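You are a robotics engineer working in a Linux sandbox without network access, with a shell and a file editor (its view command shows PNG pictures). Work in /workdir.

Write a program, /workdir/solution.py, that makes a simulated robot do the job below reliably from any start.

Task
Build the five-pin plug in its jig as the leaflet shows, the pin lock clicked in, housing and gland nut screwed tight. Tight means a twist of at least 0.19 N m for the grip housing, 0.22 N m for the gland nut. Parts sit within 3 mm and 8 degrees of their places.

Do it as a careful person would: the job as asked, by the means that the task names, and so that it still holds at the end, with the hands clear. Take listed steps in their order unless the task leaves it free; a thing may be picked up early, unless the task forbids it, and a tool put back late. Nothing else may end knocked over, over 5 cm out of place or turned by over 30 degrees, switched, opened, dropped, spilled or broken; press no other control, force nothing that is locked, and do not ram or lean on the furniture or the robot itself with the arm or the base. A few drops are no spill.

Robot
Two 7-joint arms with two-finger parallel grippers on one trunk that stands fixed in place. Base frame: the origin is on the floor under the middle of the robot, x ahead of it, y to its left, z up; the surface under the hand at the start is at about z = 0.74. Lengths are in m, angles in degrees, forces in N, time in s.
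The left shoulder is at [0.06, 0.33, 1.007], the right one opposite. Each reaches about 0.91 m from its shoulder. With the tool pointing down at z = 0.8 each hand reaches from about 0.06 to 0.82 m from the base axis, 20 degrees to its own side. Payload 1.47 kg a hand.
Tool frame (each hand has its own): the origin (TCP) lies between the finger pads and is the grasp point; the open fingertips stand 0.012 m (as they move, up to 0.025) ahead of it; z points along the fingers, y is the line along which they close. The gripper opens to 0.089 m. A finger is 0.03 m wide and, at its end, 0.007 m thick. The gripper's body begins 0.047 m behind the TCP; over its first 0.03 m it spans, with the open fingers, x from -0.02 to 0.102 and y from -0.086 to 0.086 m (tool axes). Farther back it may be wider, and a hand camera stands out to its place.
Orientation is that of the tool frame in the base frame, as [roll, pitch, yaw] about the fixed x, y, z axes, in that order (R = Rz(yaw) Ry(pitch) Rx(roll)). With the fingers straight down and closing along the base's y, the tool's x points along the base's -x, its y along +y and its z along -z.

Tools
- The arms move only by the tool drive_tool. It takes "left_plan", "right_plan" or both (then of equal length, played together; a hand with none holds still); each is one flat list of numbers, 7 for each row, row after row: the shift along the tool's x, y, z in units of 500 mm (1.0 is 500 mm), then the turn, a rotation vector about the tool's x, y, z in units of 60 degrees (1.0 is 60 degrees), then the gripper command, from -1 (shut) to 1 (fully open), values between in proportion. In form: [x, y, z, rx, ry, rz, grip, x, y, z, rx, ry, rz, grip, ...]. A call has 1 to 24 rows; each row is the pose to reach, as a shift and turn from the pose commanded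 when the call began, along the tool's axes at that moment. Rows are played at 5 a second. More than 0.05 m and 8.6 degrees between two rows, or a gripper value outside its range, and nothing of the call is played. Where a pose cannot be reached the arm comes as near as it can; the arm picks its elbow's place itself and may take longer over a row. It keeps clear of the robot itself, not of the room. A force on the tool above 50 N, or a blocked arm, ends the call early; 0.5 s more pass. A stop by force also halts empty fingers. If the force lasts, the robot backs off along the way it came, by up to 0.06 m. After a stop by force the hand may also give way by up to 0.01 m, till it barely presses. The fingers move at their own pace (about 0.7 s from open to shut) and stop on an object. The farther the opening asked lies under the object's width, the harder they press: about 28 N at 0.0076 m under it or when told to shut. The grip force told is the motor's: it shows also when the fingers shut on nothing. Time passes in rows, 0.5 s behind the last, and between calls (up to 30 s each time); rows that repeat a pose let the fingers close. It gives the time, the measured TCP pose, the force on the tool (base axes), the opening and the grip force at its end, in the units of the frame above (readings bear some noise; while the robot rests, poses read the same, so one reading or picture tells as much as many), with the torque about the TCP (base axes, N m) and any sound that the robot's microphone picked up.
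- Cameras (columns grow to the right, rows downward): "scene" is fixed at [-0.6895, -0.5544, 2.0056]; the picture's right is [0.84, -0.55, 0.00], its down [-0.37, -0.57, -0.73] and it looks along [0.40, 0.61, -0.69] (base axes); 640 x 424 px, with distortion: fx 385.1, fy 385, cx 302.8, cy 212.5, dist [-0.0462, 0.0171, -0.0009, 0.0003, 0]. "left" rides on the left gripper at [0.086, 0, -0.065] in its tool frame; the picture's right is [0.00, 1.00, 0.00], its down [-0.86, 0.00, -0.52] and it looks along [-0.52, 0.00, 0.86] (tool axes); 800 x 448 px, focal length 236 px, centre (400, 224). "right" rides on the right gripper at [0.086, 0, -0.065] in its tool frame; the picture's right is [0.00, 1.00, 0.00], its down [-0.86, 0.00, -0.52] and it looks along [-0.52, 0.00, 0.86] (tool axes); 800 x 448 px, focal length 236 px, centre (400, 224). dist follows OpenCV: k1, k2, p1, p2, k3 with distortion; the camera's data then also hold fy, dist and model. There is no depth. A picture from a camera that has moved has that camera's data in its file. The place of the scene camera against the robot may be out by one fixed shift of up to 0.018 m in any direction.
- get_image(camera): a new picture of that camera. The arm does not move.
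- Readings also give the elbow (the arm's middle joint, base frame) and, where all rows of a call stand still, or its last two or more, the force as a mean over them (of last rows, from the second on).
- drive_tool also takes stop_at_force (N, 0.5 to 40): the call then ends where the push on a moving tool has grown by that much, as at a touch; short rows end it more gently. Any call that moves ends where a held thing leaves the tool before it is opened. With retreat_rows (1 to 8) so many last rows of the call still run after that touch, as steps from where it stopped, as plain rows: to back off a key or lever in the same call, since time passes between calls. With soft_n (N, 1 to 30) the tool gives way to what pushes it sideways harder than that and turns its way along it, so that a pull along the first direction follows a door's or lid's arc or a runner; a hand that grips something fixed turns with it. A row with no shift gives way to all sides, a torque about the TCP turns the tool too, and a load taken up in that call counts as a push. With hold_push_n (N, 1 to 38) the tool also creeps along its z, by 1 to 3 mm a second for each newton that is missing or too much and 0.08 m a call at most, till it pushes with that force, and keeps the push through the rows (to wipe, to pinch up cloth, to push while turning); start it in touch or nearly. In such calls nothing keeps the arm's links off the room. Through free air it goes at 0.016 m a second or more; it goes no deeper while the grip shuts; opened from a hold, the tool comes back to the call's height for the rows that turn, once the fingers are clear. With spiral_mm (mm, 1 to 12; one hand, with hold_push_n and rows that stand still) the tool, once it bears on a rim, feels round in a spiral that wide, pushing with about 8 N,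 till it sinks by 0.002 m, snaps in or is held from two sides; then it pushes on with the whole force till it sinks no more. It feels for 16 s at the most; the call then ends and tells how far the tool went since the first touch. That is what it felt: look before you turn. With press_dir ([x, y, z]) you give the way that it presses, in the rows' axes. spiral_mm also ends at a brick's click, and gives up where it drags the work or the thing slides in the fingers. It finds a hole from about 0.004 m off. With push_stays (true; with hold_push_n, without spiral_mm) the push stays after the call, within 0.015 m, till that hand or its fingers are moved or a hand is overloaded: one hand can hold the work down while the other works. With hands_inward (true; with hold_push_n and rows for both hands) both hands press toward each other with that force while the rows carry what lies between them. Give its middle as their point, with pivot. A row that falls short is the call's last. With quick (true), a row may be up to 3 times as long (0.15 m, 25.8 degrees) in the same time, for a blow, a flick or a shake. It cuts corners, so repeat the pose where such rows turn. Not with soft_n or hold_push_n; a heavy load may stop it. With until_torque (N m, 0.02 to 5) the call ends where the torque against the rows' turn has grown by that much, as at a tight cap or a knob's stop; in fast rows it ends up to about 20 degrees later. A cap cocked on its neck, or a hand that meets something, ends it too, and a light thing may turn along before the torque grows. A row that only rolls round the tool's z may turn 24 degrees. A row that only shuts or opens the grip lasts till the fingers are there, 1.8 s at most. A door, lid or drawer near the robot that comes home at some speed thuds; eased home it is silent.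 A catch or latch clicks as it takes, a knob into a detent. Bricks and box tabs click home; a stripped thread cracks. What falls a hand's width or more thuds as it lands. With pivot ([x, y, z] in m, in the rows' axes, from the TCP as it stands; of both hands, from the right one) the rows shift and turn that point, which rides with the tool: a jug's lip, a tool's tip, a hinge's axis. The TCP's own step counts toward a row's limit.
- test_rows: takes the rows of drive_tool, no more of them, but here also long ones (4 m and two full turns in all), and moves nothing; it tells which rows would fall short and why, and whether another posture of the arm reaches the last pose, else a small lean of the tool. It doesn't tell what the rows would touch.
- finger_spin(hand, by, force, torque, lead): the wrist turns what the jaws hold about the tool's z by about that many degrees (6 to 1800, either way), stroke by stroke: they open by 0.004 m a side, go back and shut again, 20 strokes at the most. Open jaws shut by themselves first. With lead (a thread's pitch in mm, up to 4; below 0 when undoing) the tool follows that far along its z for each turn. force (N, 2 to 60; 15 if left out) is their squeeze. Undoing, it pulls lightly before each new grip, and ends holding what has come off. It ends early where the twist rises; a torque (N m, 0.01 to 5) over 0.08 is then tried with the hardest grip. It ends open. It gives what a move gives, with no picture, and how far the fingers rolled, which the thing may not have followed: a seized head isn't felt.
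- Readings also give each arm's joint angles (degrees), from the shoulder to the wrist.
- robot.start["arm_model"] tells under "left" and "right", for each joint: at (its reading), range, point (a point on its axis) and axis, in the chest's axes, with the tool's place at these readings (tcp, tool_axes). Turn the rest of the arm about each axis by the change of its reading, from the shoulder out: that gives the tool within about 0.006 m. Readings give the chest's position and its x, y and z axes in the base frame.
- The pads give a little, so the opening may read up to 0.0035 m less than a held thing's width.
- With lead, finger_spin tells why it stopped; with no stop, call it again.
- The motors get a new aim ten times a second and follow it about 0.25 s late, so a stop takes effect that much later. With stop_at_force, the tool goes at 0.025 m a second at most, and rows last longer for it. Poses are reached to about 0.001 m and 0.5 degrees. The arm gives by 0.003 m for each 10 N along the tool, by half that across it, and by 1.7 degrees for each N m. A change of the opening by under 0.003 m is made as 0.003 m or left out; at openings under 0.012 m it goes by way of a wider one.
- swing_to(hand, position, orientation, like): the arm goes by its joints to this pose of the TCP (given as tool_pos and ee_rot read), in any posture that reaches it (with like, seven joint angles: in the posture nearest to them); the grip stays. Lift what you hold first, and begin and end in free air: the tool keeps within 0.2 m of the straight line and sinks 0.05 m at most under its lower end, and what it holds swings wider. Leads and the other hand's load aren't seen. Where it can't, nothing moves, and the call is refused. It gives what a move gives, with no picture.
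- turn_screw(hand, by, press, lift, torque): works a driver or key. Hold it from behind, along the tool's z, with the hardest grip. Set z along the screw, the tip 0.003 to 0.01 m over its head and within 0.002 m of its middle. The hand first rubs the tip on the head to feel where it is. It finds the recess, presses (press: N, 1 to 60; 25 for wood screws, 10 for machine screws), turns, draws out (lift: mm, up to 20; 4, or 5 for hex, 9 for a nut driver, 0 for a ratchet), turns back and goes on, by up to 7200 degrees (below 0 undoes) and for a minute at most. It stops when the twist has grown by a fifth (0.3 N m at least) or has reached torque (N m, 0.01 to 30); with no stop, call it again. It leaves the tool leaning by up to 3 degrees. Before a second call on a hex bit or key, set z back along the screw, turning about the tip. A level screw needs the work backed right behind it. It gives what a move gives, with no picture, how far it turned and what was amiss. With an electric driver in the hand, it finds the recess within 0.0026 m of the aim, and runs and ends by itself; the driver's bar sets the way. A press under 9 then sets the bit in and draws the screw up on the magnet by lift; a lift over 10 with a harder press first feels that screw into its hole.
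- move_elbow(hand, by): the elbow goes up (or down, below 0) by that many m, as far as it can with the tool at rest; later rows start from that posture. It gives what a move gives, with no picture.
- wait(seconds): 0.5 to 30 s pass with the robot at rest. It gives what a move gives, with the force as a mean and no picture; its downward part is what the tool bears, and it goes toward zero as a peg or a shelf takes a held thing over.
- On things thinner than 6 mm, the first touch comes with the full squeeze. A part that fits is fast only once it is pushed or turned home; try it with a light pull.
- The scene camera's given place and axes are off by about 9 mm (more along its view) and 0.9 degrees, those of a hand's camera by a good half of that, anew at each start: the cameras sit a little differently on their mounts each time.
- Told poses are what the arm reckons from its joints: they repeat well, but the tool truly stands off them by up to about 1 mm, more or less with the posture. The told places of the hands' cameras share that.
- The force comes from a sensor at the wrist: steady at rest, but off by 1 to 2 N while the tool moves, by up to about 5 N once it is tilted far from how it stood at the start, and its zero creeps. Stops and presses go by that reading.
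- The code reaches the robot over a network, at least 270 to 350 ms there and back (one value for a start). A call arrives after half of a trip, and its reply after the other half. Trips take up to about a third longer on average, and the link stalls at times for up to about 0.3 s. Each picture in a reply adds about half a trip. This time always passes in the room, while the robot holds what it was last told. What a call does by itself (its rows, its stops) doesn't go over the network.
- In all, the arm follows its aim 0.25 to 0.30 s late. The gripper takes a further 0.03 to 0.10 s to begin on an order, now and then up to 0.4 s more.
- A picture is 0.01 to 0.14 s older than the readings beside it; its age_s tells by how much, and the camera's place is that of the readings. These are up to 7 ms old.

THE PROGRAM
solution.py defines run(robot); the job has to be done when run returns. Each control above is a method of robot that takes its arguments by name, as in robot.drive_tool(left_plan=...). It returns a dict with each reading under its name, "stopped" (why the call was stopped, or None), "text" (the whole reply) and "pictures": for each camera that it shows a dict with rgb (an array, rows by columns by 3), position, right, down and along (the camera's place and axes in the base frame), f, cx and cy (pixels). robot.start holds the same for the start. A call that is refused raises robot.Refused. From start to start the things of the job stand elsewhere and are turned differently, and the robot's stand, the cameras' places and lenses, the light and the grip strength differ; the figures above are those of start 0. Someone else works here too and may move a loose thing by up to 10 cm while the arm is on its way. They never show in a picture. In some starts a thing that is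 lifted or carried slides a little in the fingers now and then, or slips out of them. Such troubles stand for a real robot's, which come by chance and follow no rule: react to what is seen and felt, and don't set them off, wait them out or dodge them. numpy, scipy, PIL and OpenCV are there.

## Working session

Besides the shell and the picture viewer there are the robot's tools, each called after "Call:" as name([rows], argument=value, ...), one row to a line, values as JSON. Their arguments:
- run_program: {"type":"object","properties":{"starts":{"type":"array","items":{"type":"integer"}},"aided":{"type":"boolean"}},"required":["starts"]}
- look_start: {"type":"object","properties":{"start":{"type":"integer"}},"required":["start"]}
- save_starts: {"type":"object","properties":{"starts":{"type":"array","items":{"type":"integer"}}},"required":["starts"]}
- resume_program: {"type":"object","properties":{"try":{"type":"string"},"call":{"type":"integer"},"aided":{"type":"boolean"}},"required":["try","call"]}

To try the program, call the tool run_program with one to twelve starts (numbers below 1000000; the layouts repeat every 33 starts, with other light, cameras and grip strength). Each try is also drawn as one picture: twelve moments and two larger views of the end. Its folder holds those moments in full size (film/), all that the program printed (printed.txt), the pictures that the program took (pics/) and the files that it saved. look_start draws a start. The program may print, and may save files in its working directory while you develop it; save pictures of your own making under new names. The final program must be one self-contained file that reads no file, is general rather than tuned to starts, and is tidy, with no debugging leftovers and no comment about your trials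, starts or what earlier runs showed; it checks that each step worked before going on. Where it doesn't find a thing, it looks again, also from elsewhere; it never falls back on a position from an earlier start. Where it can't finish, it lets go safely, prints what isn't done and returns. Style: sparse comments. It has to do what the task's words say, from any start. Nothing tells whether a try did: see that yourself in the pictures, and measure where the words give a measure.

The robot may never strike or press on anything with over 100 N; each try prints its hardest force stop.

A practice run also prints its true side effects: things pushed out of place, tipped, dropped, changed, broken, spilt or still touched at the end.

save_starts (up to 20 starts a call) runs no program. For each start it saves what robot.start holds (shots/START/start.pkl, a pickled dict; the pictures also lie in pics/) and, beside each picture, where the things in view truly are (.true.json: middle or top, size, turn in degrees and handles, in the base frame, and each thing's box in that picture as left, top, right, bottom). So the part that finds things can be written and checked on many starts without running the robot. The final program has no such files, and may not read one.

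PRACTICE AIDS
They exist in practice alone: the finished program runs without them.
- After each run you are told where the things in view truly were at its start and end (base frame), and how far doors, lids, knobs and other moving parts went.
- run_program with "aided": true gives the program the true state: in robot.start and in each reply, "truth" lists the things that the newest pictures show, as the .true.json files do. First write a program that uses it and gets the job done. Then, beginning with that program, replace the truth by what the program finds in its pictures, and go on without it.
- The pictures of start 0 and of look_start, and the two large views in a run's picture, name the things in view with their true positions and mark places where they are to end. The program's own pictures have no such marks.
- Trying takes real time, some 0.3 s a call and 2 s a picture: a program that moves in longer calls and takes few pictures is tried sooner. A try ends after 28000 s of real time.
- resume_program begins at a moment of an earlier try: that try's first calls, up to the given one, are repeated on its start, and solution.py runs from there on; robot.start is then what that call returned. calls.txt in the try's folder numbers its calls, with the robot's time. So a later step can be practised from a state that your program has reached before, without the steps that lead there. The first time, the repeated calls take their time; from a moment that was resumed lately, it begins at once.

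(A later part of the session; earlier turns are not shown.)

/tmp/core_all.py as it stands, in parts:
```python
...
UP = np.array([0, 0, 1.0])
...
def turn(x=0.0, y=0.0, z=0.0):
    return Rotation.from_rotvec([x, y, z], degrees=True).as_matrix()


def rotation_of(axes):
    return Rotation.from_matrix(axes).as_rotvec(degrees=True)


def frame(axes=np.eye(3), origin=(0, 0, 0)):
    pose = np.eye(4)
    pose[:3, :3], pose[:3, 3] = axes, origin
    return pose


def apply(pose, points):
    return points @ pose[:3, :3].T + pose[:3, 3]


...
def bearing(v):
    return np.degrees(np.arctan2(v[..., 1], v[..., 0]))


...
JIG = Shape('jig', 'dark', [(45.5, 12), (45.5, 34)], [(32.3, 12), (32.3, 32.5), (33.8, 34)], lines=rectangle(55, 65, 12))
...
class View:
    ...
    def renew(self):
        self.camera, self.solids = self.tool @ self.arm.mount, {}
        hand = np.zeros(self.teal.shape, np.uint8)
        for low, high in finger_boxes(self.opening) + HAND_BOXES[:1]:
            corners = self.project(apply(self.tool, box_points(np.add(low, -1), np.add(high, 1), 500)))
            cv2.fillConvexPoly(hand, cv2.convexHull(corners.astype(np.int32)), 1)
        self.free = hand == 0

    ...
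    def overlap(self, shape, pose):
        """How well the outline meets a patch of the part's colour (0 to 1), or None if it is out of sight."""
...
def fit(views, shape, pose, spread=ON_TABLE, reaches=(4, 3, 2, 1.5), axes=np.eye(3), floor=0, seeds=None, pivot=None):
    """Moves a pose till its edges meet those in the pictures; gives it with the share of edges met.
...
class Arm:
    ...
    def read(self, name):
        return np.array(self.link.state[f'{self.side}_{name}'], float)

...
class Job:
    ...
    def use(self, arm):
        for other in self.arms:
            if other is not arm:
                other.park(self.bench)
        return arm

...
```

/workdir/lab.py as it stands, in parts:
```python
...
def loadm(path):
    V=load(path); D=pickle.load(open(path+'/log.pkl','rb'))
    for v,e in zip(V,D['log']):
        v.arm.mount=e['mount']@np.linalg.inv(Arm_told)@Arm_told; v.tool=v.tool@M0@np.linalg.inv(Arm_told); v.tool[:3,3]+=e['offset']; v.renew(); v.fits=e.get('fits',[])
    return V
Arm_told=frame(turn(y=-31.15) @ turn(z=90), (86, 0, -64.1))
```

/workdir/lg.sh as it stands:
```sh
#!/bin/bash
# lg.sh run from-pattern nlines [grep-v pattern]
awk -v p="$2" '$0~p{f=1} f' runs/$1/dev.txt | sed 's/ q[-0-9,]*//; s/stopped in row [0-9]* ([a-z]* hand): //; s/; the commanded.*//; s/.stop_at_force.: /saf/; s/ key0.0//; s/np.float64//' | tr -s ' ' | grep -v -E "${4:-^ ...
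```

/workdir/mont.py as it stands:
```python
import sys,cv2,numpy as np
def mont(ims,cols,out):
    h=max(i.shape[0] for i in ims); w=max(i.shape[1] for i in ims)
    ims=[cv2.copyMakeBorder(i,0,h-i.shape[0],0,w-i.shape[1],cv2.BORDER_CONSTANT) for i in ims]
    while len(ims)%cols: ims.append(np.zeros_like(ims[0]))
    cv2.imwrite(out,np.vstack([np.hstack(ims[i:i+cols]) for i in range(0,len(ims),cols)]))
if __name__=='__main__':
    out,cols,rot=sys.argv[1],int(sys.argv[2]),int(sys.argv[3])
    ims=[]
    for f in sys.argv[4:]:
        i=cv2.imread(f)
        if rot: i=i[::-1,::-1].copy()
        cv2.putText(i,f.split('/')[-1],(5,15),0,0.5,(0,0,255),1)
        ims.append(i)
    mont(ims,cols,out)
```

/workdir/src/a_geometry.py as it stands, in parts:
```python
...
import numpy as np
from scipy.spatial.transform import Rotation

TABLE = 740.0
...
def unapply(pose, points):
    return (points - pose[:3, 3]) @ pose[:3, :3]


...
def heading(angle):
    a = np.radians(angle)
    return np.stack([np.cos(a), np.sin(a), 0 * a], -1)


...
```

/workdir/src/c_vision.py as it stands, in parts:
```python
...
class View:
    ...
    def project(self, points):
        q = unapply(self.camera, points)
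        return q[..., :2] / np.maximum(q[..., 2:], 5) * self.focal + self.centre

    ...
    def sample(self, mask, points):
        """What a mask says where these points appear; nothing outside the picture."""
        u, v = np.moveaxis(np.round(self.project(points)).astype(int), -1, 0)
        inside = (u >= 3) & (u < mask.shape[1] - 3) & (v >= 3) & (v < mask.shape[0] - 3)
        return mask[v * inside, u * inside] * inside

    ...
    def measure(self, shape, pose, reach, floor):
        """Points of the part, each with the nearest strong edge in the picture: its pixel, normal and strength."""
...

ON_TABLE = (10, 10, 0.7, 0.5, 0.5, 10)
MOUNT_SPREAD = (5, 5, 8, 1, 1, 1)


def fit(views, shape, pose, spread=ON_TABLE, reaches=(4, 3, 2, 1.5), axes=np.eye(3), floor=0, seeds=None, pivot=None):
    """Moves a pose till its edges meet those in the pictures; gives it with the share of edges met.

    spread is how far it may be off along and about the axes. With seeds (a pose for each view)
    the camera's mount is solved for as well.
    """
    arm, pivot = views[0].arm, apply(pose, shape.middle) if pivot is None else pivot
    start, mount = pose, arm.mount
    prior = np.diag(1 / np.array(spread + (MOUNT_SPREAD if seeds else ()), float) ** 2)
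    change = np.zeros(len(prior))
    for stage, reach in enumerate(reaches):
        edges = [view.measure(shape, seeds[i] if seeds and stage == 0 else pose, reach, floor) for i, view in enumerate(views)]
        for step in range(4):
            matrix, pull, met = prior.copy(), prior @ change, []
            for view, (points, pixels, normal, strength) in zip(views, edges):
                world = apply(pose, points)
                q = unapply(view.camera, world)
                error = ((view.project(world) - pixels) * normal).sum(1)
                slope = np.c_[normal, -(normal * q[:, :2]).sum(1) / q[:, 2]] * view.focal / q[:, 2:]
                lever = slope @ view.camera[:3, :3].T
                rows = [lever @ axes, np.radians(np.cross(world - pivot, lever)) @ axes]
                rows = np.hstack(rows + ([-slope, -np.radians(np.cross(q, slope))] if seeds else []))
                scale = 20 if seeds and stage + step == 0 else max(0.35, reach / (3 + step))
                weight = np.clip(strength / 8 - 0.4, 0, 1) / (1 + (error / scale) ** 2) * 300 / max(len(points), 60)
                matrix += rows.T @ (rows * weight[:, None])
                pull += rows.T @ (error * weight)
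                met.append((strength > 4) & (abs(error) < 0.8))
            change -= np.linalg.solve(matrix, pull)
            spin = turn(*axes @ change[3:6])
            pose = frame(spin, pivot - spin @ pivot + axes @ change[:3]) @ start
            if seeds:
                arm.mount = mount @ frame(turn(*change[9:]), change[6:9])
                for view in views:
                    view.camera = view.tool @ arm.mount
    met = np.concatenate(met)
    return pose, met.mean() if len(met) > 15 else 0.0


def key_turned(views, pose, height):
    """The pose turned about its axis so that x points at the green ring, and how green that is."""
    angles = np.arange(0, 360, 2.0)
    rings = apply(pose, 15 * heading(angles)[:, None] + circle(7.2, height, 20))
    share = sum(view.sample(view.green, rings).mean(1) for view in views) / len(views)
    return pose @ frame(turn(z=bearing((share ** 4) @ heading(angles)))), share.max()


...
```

```bash
cd /workdir && cat > t2.py <<'E'
from lab import *
from scipy.optimize import least_squares
import os
def solve(views,seeds,jig,sp=0.5,st=0.5,sy=0.2,pr=0.6):
    arm=views[0].arm
    sights=[np.linalg.inv(v.camera)@s for v,s in zip(views,seeds)]
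    def un(x): return Arm_told@frame(turn(*x[3:6]),x[:3]), frame(turn(z=x[9]),x[6:9])@jig if 0 else frame(turn(z=x[9])@jig[:3,:3],jig[:3,3]+x[6:9])
    def res(x):
        m,j=un(x); out=[x[:6]/[4,4,8,pr,pr,pr],[(j[2,3]-740)/0.7]]
        for v,s in zip(views,sights):
            p=v.tool@m@s; k=max(1,np.linalg.norm(s[:3,3])/200)**2
            out+=[(apply(p,25*UP)-apply(j,25*UP))/sp/k, rotation_of(p[:3,:3]@j[:3,:3].T)/[st,st,sy]/k]
        return np.concatenate(out)
    r=least_squares(res,np.zeros(10),loss='soft_l1',f_scale=2)
    return un(r.x)+(r.x,np.sqrt((r.fun**2).mean()))
for r in sorted(glob.glob('runs/02[23]_*')):
    V=loadm(r)
    for side in ('left','right'):
        vs=[v for v in V if v.arm.side==side]; arm=vs[0].arm
        old=arm.mount.copy()
        cal=[v for v in vs if v.tag=='calibrate']
        if not cal: continue
        jig=cal[-1].fits[-1][1]; 
        # use the calibrated mount for seeds
        seeds=[];use=[]
        for v in vs[:4]+cal:
            v.arm.mount=old; v.renew()
            if v.overlap(JIG,jig) is None: continue
            p,q=fit([v],JIG,jig,(10,10,10,1,1,10),(4,3,2,1.5))
            if q>0.5: seeds.append(p); use.append(v)
        d=np.linalg.inv(Arm_told)@old
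        print(r[5:],side[0],'old',d[:3,3],rotation_of(d[:3,:3]),jig[:3,3],round(bearing(jig[:3,0]),2))
        for name,sel in (('cal',[i for i,v in enumerate(use) if v.tag=='calibrate']),('all',range(len(use)))):
            m,j,x,rms=solve([use[i] for i in sel],[seeds[i] for i in sel],frame(np.eye(3),jig[:3,3]))
            print('     ',name,len(sel),x[:3],x[3:6],j[:3,3],round(bearing(j[:3,0]),2),round(rms,2))
E
python t2.py
```

```text
022_start0 l old [ 4.16 -1.71 -4.83] [ 0.39 -0.28  0.34] [630.    99.5  738.59] -0.36
      cal 6 [ 3.15 -1.49 -5.86] [0.3  0.06 0.02] [629.79  99.73 739.74] 0.07 0.36
      all 10 [ 3.4  -1.52 -5.84] [ 0.29 -0.01  0.05] [629.79  99.73 739.73] 0.0 0.31
022_start0 r old [ 0.41  0.01 -1.57] [ 0.06 -0.58 -0.22] [630.31  98.02 738.71] -0.16
      cal 6 [ 0.5   0.38 -2.23] [ 0.05 -0.57 -0.26] [630.11  97.96 739.54] -0.11 0.38
      all 10 [ 0.5   0.34 -2.22] [ 0.04 -0.57 -0.26] [630.11  97.97 739.52] -0.11 0.32
022_start1 l old [ 8.83  6.85 -8.04] [ 0.11 -1.94  2.54] [628.68  -0.7  738.94] -2.98
      cal 6 [ 4.42  5.79 -8.56] [-0.17 -0.28  0.24] [628.31  -0.86 739.55] -0.28 0.65
      all 8 [ 4.24  6.04 -8.45] [-0.07 -0.21  0.09] [628.28  -0.89 739.46] -0.1 0.61
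022_start1 r old [-6.98  8.07 -8.74] [ 0.48 -0.23 -0.42] [628.9   -0.04 738.93] 0.71
      cal 6 [-6.49  7.95 -9.3 ] [ 0.37 -0.43  0.02] [628.88  -0.01 739.63] 0.3 0.67
      all 10 [-6.34  7.92 -9.26] [ 0.38 -0.49  0.13] [628.87   0.02 739.58] 0.18 0.57
022_start3 l old [1.54 0.41 3.37] [0.46 0.06 0.63] [629.99 -99.82 738.81] -0.24
      cal 6 [1.05 0.44 2.5 ] [0.35 0.27 0.28] [629.88 -99.69 739.67] 0.17 0.37
      all 10 [1.53 0.42 2.49] [0.33 0.11 0.42] [629.88 -99.65 739.71] -0.02 0.35
022_start3 r old [ 0.46 -1.81  2.37] [ 0.1   0.2  -0.04] [ 630.   -100.55  739.15] 0.0
      cal 6 [ 0.54 -1.19  1.68] [0.15 0.17 0.09] [ 629.87 -100.48  739.85] -0.13 0.32
      all 10 [ 0.38 -1.31  1.68] [0.12 0.23 0.05] [ 629.87 -100.47  739.82] -0.06 0.3
022_start4 l old [9.72 0.43 6.38] [ 0.62 -0.03  0.23] [629.78 -49.99 738.41] -0.82
      cal 6 [9.3  0.69 5.36] [ 0.54  0.13 -0.11] [629.63 -49.96 739.58] -0.47 0.55
      all 10 [9.08 0.67 5.37] [ 0.55  0.23 -0.37] [629.64 -49.96 739.58] -0.2 0.46
022_start4 r old [4.54 6.32 4.84] [ 0.22  0.63 -0.17] [630.19 -50.15 739.28] 0.62
      cal 6 [5.61 6.42 4.35] [0.16 0.29 0.06] [630.05 -50.15 739.81] 0.3 0.45
      all 10 [5.91 6.36 4.37] [0.15 0.18 0.23] [630.03 -50.11 739.75] 0.1 0.42
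023_start0 l old [ 2.59 -1.4  -5.24] [ 0.37  0.23 -0.28] [630.21  99.59 739.14] 0.39
      cal 6 [ 3.2  -1.41 -5.78] [0.28 0.06 0.  ] [630.1   99.82 739.69] 0.08 0.38
      all 10 [ 3.5  -1.43 -5.74] [ 0.29 -0.03  0.03] [630.09  99.81 739.67] 0.01 0.32
023_start0 r old [ 1.35 -0.72 -0.89] [-0.07 -0.93  0.53] [630.12  98.02 737.61] -0.97
      cal 6 [ 0.62  0.21 -2.35] [-0.02 -0.59 -0.2 ] [630.02  97.84 739.37] -0.14 0.43
      all 9 [ 0.68  0.19 -2.34] [-0.03 -0.61 -0.19] [630.02  97.85 739.35] -0.17 0.38
023_start1 l old [ 9.38  5.83 -7.81] [-0.14 -2.02  2.54] [628.58  -0.56 738.98] -2.93
      cal 6 [ 4.66  5.66 -8.52] [-0.2  -0.31  0.18] [628.05  -0.75 739.66] -0.19 0.59
      all 7 [ 4.38  5.84 -8.47] [-0.14 -0.2   0.02] [628.02  -0.77 739.61] -0.01 0.56
023_start1 r old [-7.57  7.7  -8.03] [ 0.5  -0.15 -0.33] [628.92  -0.19 738.3 ] 0.62
      cal 6 [-6.66  7.87 -9.29] [ 0.36 -0.41  0.03] [628.76  -0.01 739.56] 0.26 0.61
      all 10 [-6.54  7.85 -9.23] [ 0.38 -0.46  0.14] [628.76   0.02 739.5 ] 0.14 0.52
023_start4 l old [9.6  0.83 5.99] [0.67 0.03 0.13] [629.9  -50.33 738.57] -0.7
      cal 6 [9.28 0.87 5.14] [ 0.55  0.17 -0.14] [629.8  -50.26 739.55] -0.43 0.58
      all 10 [9.2  0.89 5.18] [ 0.57  0.23 -0.39] [629.8  -50.25 739.54] -0.19 0.49
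023_start4 r old [5.01 5.99 5.04] [ 0.17  0.49 -0.22] [630.07 -50.19 738.79] 0.64
      cal 6 [5.66 6.43 4.3 ] [0.16 0.27 0.05] [629.87 -50.   739.77] 0.3 0.44
      all 10 [5.89 6.35 4.33] [0.14 0.18 0.23] [629.83 -49.97 739.7 ] 0.1 0.42
023_start5 l old [-1.22  0.04  6.21] [0.39 0.49 0.78] [630.33   0.27 738.54] -0.26
      cal 6 [-1.02  0.17  5.28] [0.27 0.47 0.59] [630.15   0.43 739.53] -0.06 0.48
      all 10 [-1.04  0.21  5.31] [0.28 0.49 0.53] [630.15   0.43 739.52] -0.01 0.39
023_start5 r old [ 0.68 -1.77  6.42] [ 0.35 -0.24  0.17] [629.69   0.23 739.26] 0.25
      cal 6 [ 0.27 -1.26  5.91] [ 0.37 -0.1   0.05] [629.62   0.22 739.77] 0.47 0.58
      all 10 [ 0.55 -1.26  5.97] [ 0.39 -0.21  0.28] [629.61   0.25 739.7 ] 0.21 0.5
023_start6 l old [ 1.69 -1.99 -8.99] [-0.29 -0.35 -0.06] [679.96  49.83 738.96] -0.38
      cal 6 [ 1.32 -1.1  -9.66] [-0.15 -0.23 -0.15] [679.87  49.94 739.68] -0.27 0.42
      all 10 [ 1.34 -1.15 -9.61] [-0.16 -0.22 -0.34] [679.86  49.93 739.65] -0.1 0.36
023_start6 r old [ 0.96 -0.63 -4.89] [ 0.15  0.17 -0.18] [680.13  49.7  739.77] -0.04
      cal 6 [ 1.47 -0.57 -4.98] [ 0.15  0.03 -0.02] [679.86  49.66 739.77] -0.23 0.31
      all 10 [ 1.17 -0.72 -5.  ] [ 0.1   0.14 -0.21] [679.87  49.65 739.79] -0.02 0.28
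023_start7 l old [-3.44 -0.86  2.18] [ 0.57 -0.5   0.74] [630.45   0.44 738.43] -0.63
      cal 6 [-4.35 -0.38  1.15] [ 0.53 -0.16  0.21] [630.26   0.42 739.53] -0.0 0.51
      all 10 [-4.29 -0.4   1.16] [ 0.52 -0.17  0.2 ] [630.26   0.44 739.53] -0.0 0.42
023_start7 r old [3.56 1.85 2.11] [ 0.14 -0.27  0.33] [630.5   -0.39 739.5 ] 0.0
      cal 6 [2.67 1.88 1.79] [0.11 0.04 0.06] [630.39  -0.47 739.81] 0.41 0.4
      all 10 [3.02 1.77 1.81] [ 0.08 -0.09  0.3 ] [630.37  -0.45 739.76] 0.14 0.39
```

```bash
cd /workdir && cp -r src v/src_ctx3 && python - <<'E'
import re
p='src/c_vision.py'; s=open(p).read()
a=s.index("ON_TABLE = "); b=s.index("def key_turned")
s=s[:a]+'''ON_TABLE = (10, 10, 0.7, 0.5, 0.5, 10)


def fit(views, shape, pose, spread=ON_TABLE, reaches=(4, 3, 2, 1.5), axes=np.eye(3), floor=0, pivot=None):
    """Moves a pose till its edges meet those in the pictures; gives it with the share of edges met.

    spread is how far it may be off along and about the axes; edges below floor are left out.
    """
    start, pivot = pose, apply(pose, shape.middle) if pivot is None else pivot
    prior, change = np.diag(1 / np.array(spread, float) ** 2), np.zeros(6)
    for reach in reaches:
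        edges = [view.measure(shape, pose, reach, floor) for view in views]
        for step in range(4):
            matrix, pull, met = prior.copy(), prior @ change, []
            for view, (points, pixels, normal, strength) in zip(views, edges):
                world = apply(pose, points)
                q = unapply(view.camera, world)
                error = ((view.project(world) - pixels) * normal).sum(1)
                slope = np.c_[normal, -(normal * q[:, :2]).sum(1) / q[:, 2]] * view.focal / q[:, 2:]
                lever = slope @ view.camera[:3, :3].T
                rows = np.hstack([lever @ axes, np.radians(np.cross(world - pivot, lever)) @ axes])
                scale = max(0.35, reach / (3 + step))
                weight = np.clip(strength / 8 - 0.4, 0, 1) / (1 + (error / scale) ** 2) * 300 / max(len(points), 60)
                matrix += rows.T @ (rows * weight[:, None])
                pull += rows.T @ (error * weight)
                met.append((strength > 4) & (abs(error) < 0.8))
            change -= np.linalg.solve(matrix, pull)
            spin = turn(*axes @ change[3:])
            pose = frame(spin, pivot - spin @ pivot + axes @ change[:3]) @ start
    met = np.concatenate(met)
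    return pose, met.mean() if len(met) > 15 else 0.0


def solve_mount(told, sights, jig):
    """The camera's mount and the jig's pose that agree best with the sights: pairs of a view and the jig as it shows it."""
    pairs = [(view.tool, np.linalg.inv(view.camera) @ seen) for view, seen in sights]

    def poses(x):
        return told @ frame(turn(*x[3:6]), x[:3]), frame(turn(z=x[9]) @ jig[:3, :3], jig[:3, 3] + x[6:9])

    def errors(x):
        mount, place = poses(x)
        rows = [x[:6] / [4, 4, 8, 0.6, 0.6, 0.6], [(place[2, 3] - TABLE) / 0.7]]
        for tool, seen in pairs:
            pose, doubt = tool @ mount @ seen, 0.5 * max(1, np.linalg.norm(seen[:3, 3]) / 200) ** 2
            rows.append((apply(pose, 25 * UP) - apply(place, 25 * UP)) / doubt)
            rows.append(rotation_of(pose[:3, :3] @ place[:3, :3].T) / [1, 1, 0.4] / doubt)
        return np.concatenate(rows)

    return poses(least_squares(errors, np.zeros(10), loss='soft_l1', f_scale=2).x)


def onto_brass(views, poses, span):
    """The level shift that lays upright pins best on the brass in the pictures, and how much of them it covers."""
    ticks = np.arange(-span, span + 0.1, 0.5)
    shifts = np.stack(np.meshgrid(ticks, ticks, [0]), -1).reshape(-1, 1, 3)
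    points = np.vstack([apply(pose, np.outer(np.linspace(42, 74, 9), UP)) for pose in poses])
    cover = np.mean([view.sample(cv2.GaussianBlur(np.float32(view.masks['brass'][0] | (view.green > 0.5)), (0, 0), 2.5),
                                 points + shifts).mean(1) for view in views], axis=0)
    return shifts[cover.argmax(), 0], cover.max()


'''+s[b:]
open(p,'w').write(s)
p='src/a_geometry.py'; s=open(p).read()
s=s.replace("from scipy.spatial.transform import Rotation","from scipy.optimize import least_squares\nfrom scipy.spatial.transform import Rotation")
open(p,'w').write(s)
E
cat > t3.py <<'E'
from lab import *
for r in sorted(glob.glob('runs/02[123]_*')):
    V=loadm(r)
    vs=[v for v in V if v.tag=='examine'][2:4]
    if len(vs)<2: continue
    t=[t for t in vs[1].truth if 'earth' in t['name']][0]; c=np.array(t['centre'])*1e3
    rack=frame(origin=[c[0]+3,c[1]-5,740])
    sl=[rack@frame(origin=(0,30*(s-2),6)) for s in range(5)]
    sh,cov=onto_brass(vs,sl,14); out=[];gr=[]
    for p in sl:
        p[:3,3]+=sh; s2,c2=onto_brass(vs,[p],4); p[:3,3]+=s2; out.append(f'{s2[:2]}{c2:.2f}')
        g=0
        for v in vs:
            band=apply(p,np.outer(np.linspace(63,72,8),UP))+5.5*heading(bearing(v.camera[:3,3]-p[:3,3]))
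            g+=v.sample(np.clip(v.image[...,1]/v.image[...,0]-1.3,0,0.7),band).mean()
        gr.append(g)
    empty=onto_brass(vs,[rack@frame(origin=(-3,5+15,6))],4)[1]
    print(r[5:],sh[:2]+[3,-5],round(cov,2),*out,np.array(gr),round(empty,2))
E
python t3.py
```

```text
022_start3 [0.  0.5] 0.99 [-0.5  0. ]1.00 [0. 0.]1.00 [0.  0.5]1.00 [ 0.  -0.5]0.99 [ 0. -1.]0.97 [0.01 0.01 1.15 0.02 0.  ] 0.51
023_start0 [ 0.  -0.5] 0.98 [0.5 0. ]1.00 [0.5 0. ]1.00 [-0.5  0. ]0.99 [0.5 0.5]0.98 [0. 0.]0.96 [0.   0.   0.88 0.   0.  ] 0.41
023_start1 [-1. -2.] 0.96 [-3.5  0.5]1.00 [-2.5  0.5]1.00 [0. 1.]1.00 [1.5 1. ]0.99 [2.5 0.5]0.97 [0.   0.01 1.   0.01 0.02] 0.5
023_start4 [ 0.5 -0.5] 0.99 [-1.5  0. ]1.00 [-0.5  0. ]1.00 [0.  0.5]1.00 [0.  0.5]0.99 [ 0. -1.]0.97 [0.1  0.04 1.11 0.01 0.  ] 0.5
023_start5 [0. 0.] 0.99 [-0.5  0.5]1.00 [-0.5  0. ]1.00 [-0.5 -0.5]0.99 [0.5 0.5]0.99 [0. 0.]0.98 [0.01 0.04 0.9  0.06 0.01] 0.5
023_start7 [0.5 0. ] 0.98 [-1.   0.5]1.00 [-0.5  0. ]1.00 [1.5 0. ]0.98 [0. 0.]0.99 [0.5 0. ]0.97 [0.   0.   1.06 0.   0.  ] 0.41
```

```bash
cd /workdir && for r in 022_start0 023_start0 023_start6; do echo == $r; grep -B5 -E "slipped out" runs/$r/dev.txt | grep -E "^ *\. t|!!!" | sed 's/ q[-0-9,]*//; s/stopped in row [0-9]* ([a-z]* hand): //; s/; the commanded.*//; s/ Mz[-0-9.]*//' | tr -s ' ' | cut -c1-150; done | head -50; ./lg.sh 023_start4 '> t.* press' 16
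```

```text
== 022_start0
== 023_start0
 . t424.6 r drive n10 {'stop_at_force': 6} [ 496. -219.5 769.3 -86. -44.9] F[-0.2, 0.3, -0.2] w62.5 g0.2 
 . t426.2 r drive n2 [ 495.8 -219.6 769.7 -86. -44.9] F[-0.4, 0.1, 0.5] w49.1 g26.4 
 . t427.7 r drive n3 [ 496.1 -219.5 799.4 -86. -44.9] F[-0.3, 0.1, -1.4] w49.1 g26.3 
 . t430.3 r drive n7 [499.1 -32.1 864.9 -90.2 -0.1] F[-0.1, -0.2, -0.4] w38.3 g0.2 the held thing left the tool
!!! grip housing: the grip housing slipped out of the fingers
 . t530.5 l drive n1 [ 438.9 102.3 858.8 -209.9 0.1] F[-0.1, -0.5, 0.1] w62.8 g0.0 
 . t533.1 l drive n9 {'stop_at_force': 6} [ 439.3 102.2 813.5 -209.9 0.1] F[0.0, -0.1, 0.2] w62.8 g0.0 
 . t535.4 l drive n2 [ 438.9 102. 813.9 -209.9 0.1] F[0.1, -0.3, 0.1] w46.8 g27.7 
 . t536.8 l drive n3 [ 438.2 101.9 843.9 -209.9 0.1] F[0.2, -0.2, -0.3] w46.8 g27.9 
 . t538.5 l drive n6 [ 518.6 117.1 922.3 -209.9 0.5] F[0.3, -0.6, -0.2] w39.2 g0.1 the held thing left the tool
!!! grip housing: the grip housing slipped out of the fingers
== 023_start6
 . t131.6 r drive n10 {'stop_at_force': 6} [ 778.1 -70.5 793.5 -160. -15.3] F[-0.1, -0.2, 0.8] w76.6 g0.0 
 . t133.1 r drive n2 [ 777.9 -71.1 793.2 -160. -15.3] F[-0.1, -0.9, 1.1] w61.9 g22.5 
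 . t134.8 r drive n3 [ 777.6 -71. 822.1 -160. -15.3] F[0.3, -0.8, -0.1] w61.9 g22.2 
 . t136.9 r drive n3 [ 711.7 -94.3 852.2 -160. -15.3] F[0.0, -0.4, 0.2] w52.8 g0.1 the held thing left the tool
!!! front shell: the front shell slipped out of the fingers
 > t390.4 press 
 . t392.4 r drive n2 [ 619.5 -50.9 888. -176.6 -14.6] F[0.0, -0.2, -0.1] Mz0.01 w0.0 g19.2 
 . t394.2 r drive n4 [ 630.6 -50.1 897.2 -153.8 0.3] F[0.1, -0.4, 0.0] Mz0.01 w0.0 g19.7 
 . t395.4 r drive n1 [ 630.5 -50.1 897.2 -153.9 0.2] F[0.2, -0.2, -0.3] Mz0.01 w0.0 g19.7 
 . t398.0 r drive n10 {saf3} [ 630.8 -49.1 877.8 -153.9 0.2] F[-0.2, -0.1, 0.9] Mz0.01 w0.0 g20.0 TOUCH
 . t400.1 r drive n6 {'hold_push_n': 14} [ 631.3 -49. 877.4 -153.9 -0.3] F[-3.1, -1.5, 13.5] Mz0.01 w0.0 g20.3 
 . t402.2 r drive n6 {'hold_push_n': 20} [ 632.5 -48.3 876. -153.9 -0.7] F[-2.2, -1.7, 19.6] Mz0.03 w0.0 g20.0 {'heard': 'snap'} 
 . t403.6 r drive n2 [ 629.9 -50.4 876.6 -153.9 -0.2] F[0.5, 0.4, 1.0] Mz0.01 w0.0 g20.5 
 . t404.9 r drive n2 [ 630.4 -49.6 893.1 -153.9 -0. ] F[-0.1, 0.1, 0.1] Mz0.01 w0.0 g19.0 
 . t407.9 r drive n12 {saf3} [ 630.9 -49.7 876.4 -153.9 -0. ] F[-0.1, -0.1, 0.2] Mz0.02 w0.0 g20.2 TOUCH
 . t409.2 r drive n2 [ 630.8 -49.2 898.1 -153.9 -0.1] F[0.0, 0.1, 0.2] Mz0.01 w0.0 g19.8 
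 > t409.2 insert =========== grip housing
 > t409.2 pick grip housing [ 748. -155. 775.] tilt 99
 grasp grip housing: None 0.0s
 grasp grip housing: None 0.0s
 grasp grip housing: None 0.0s
```

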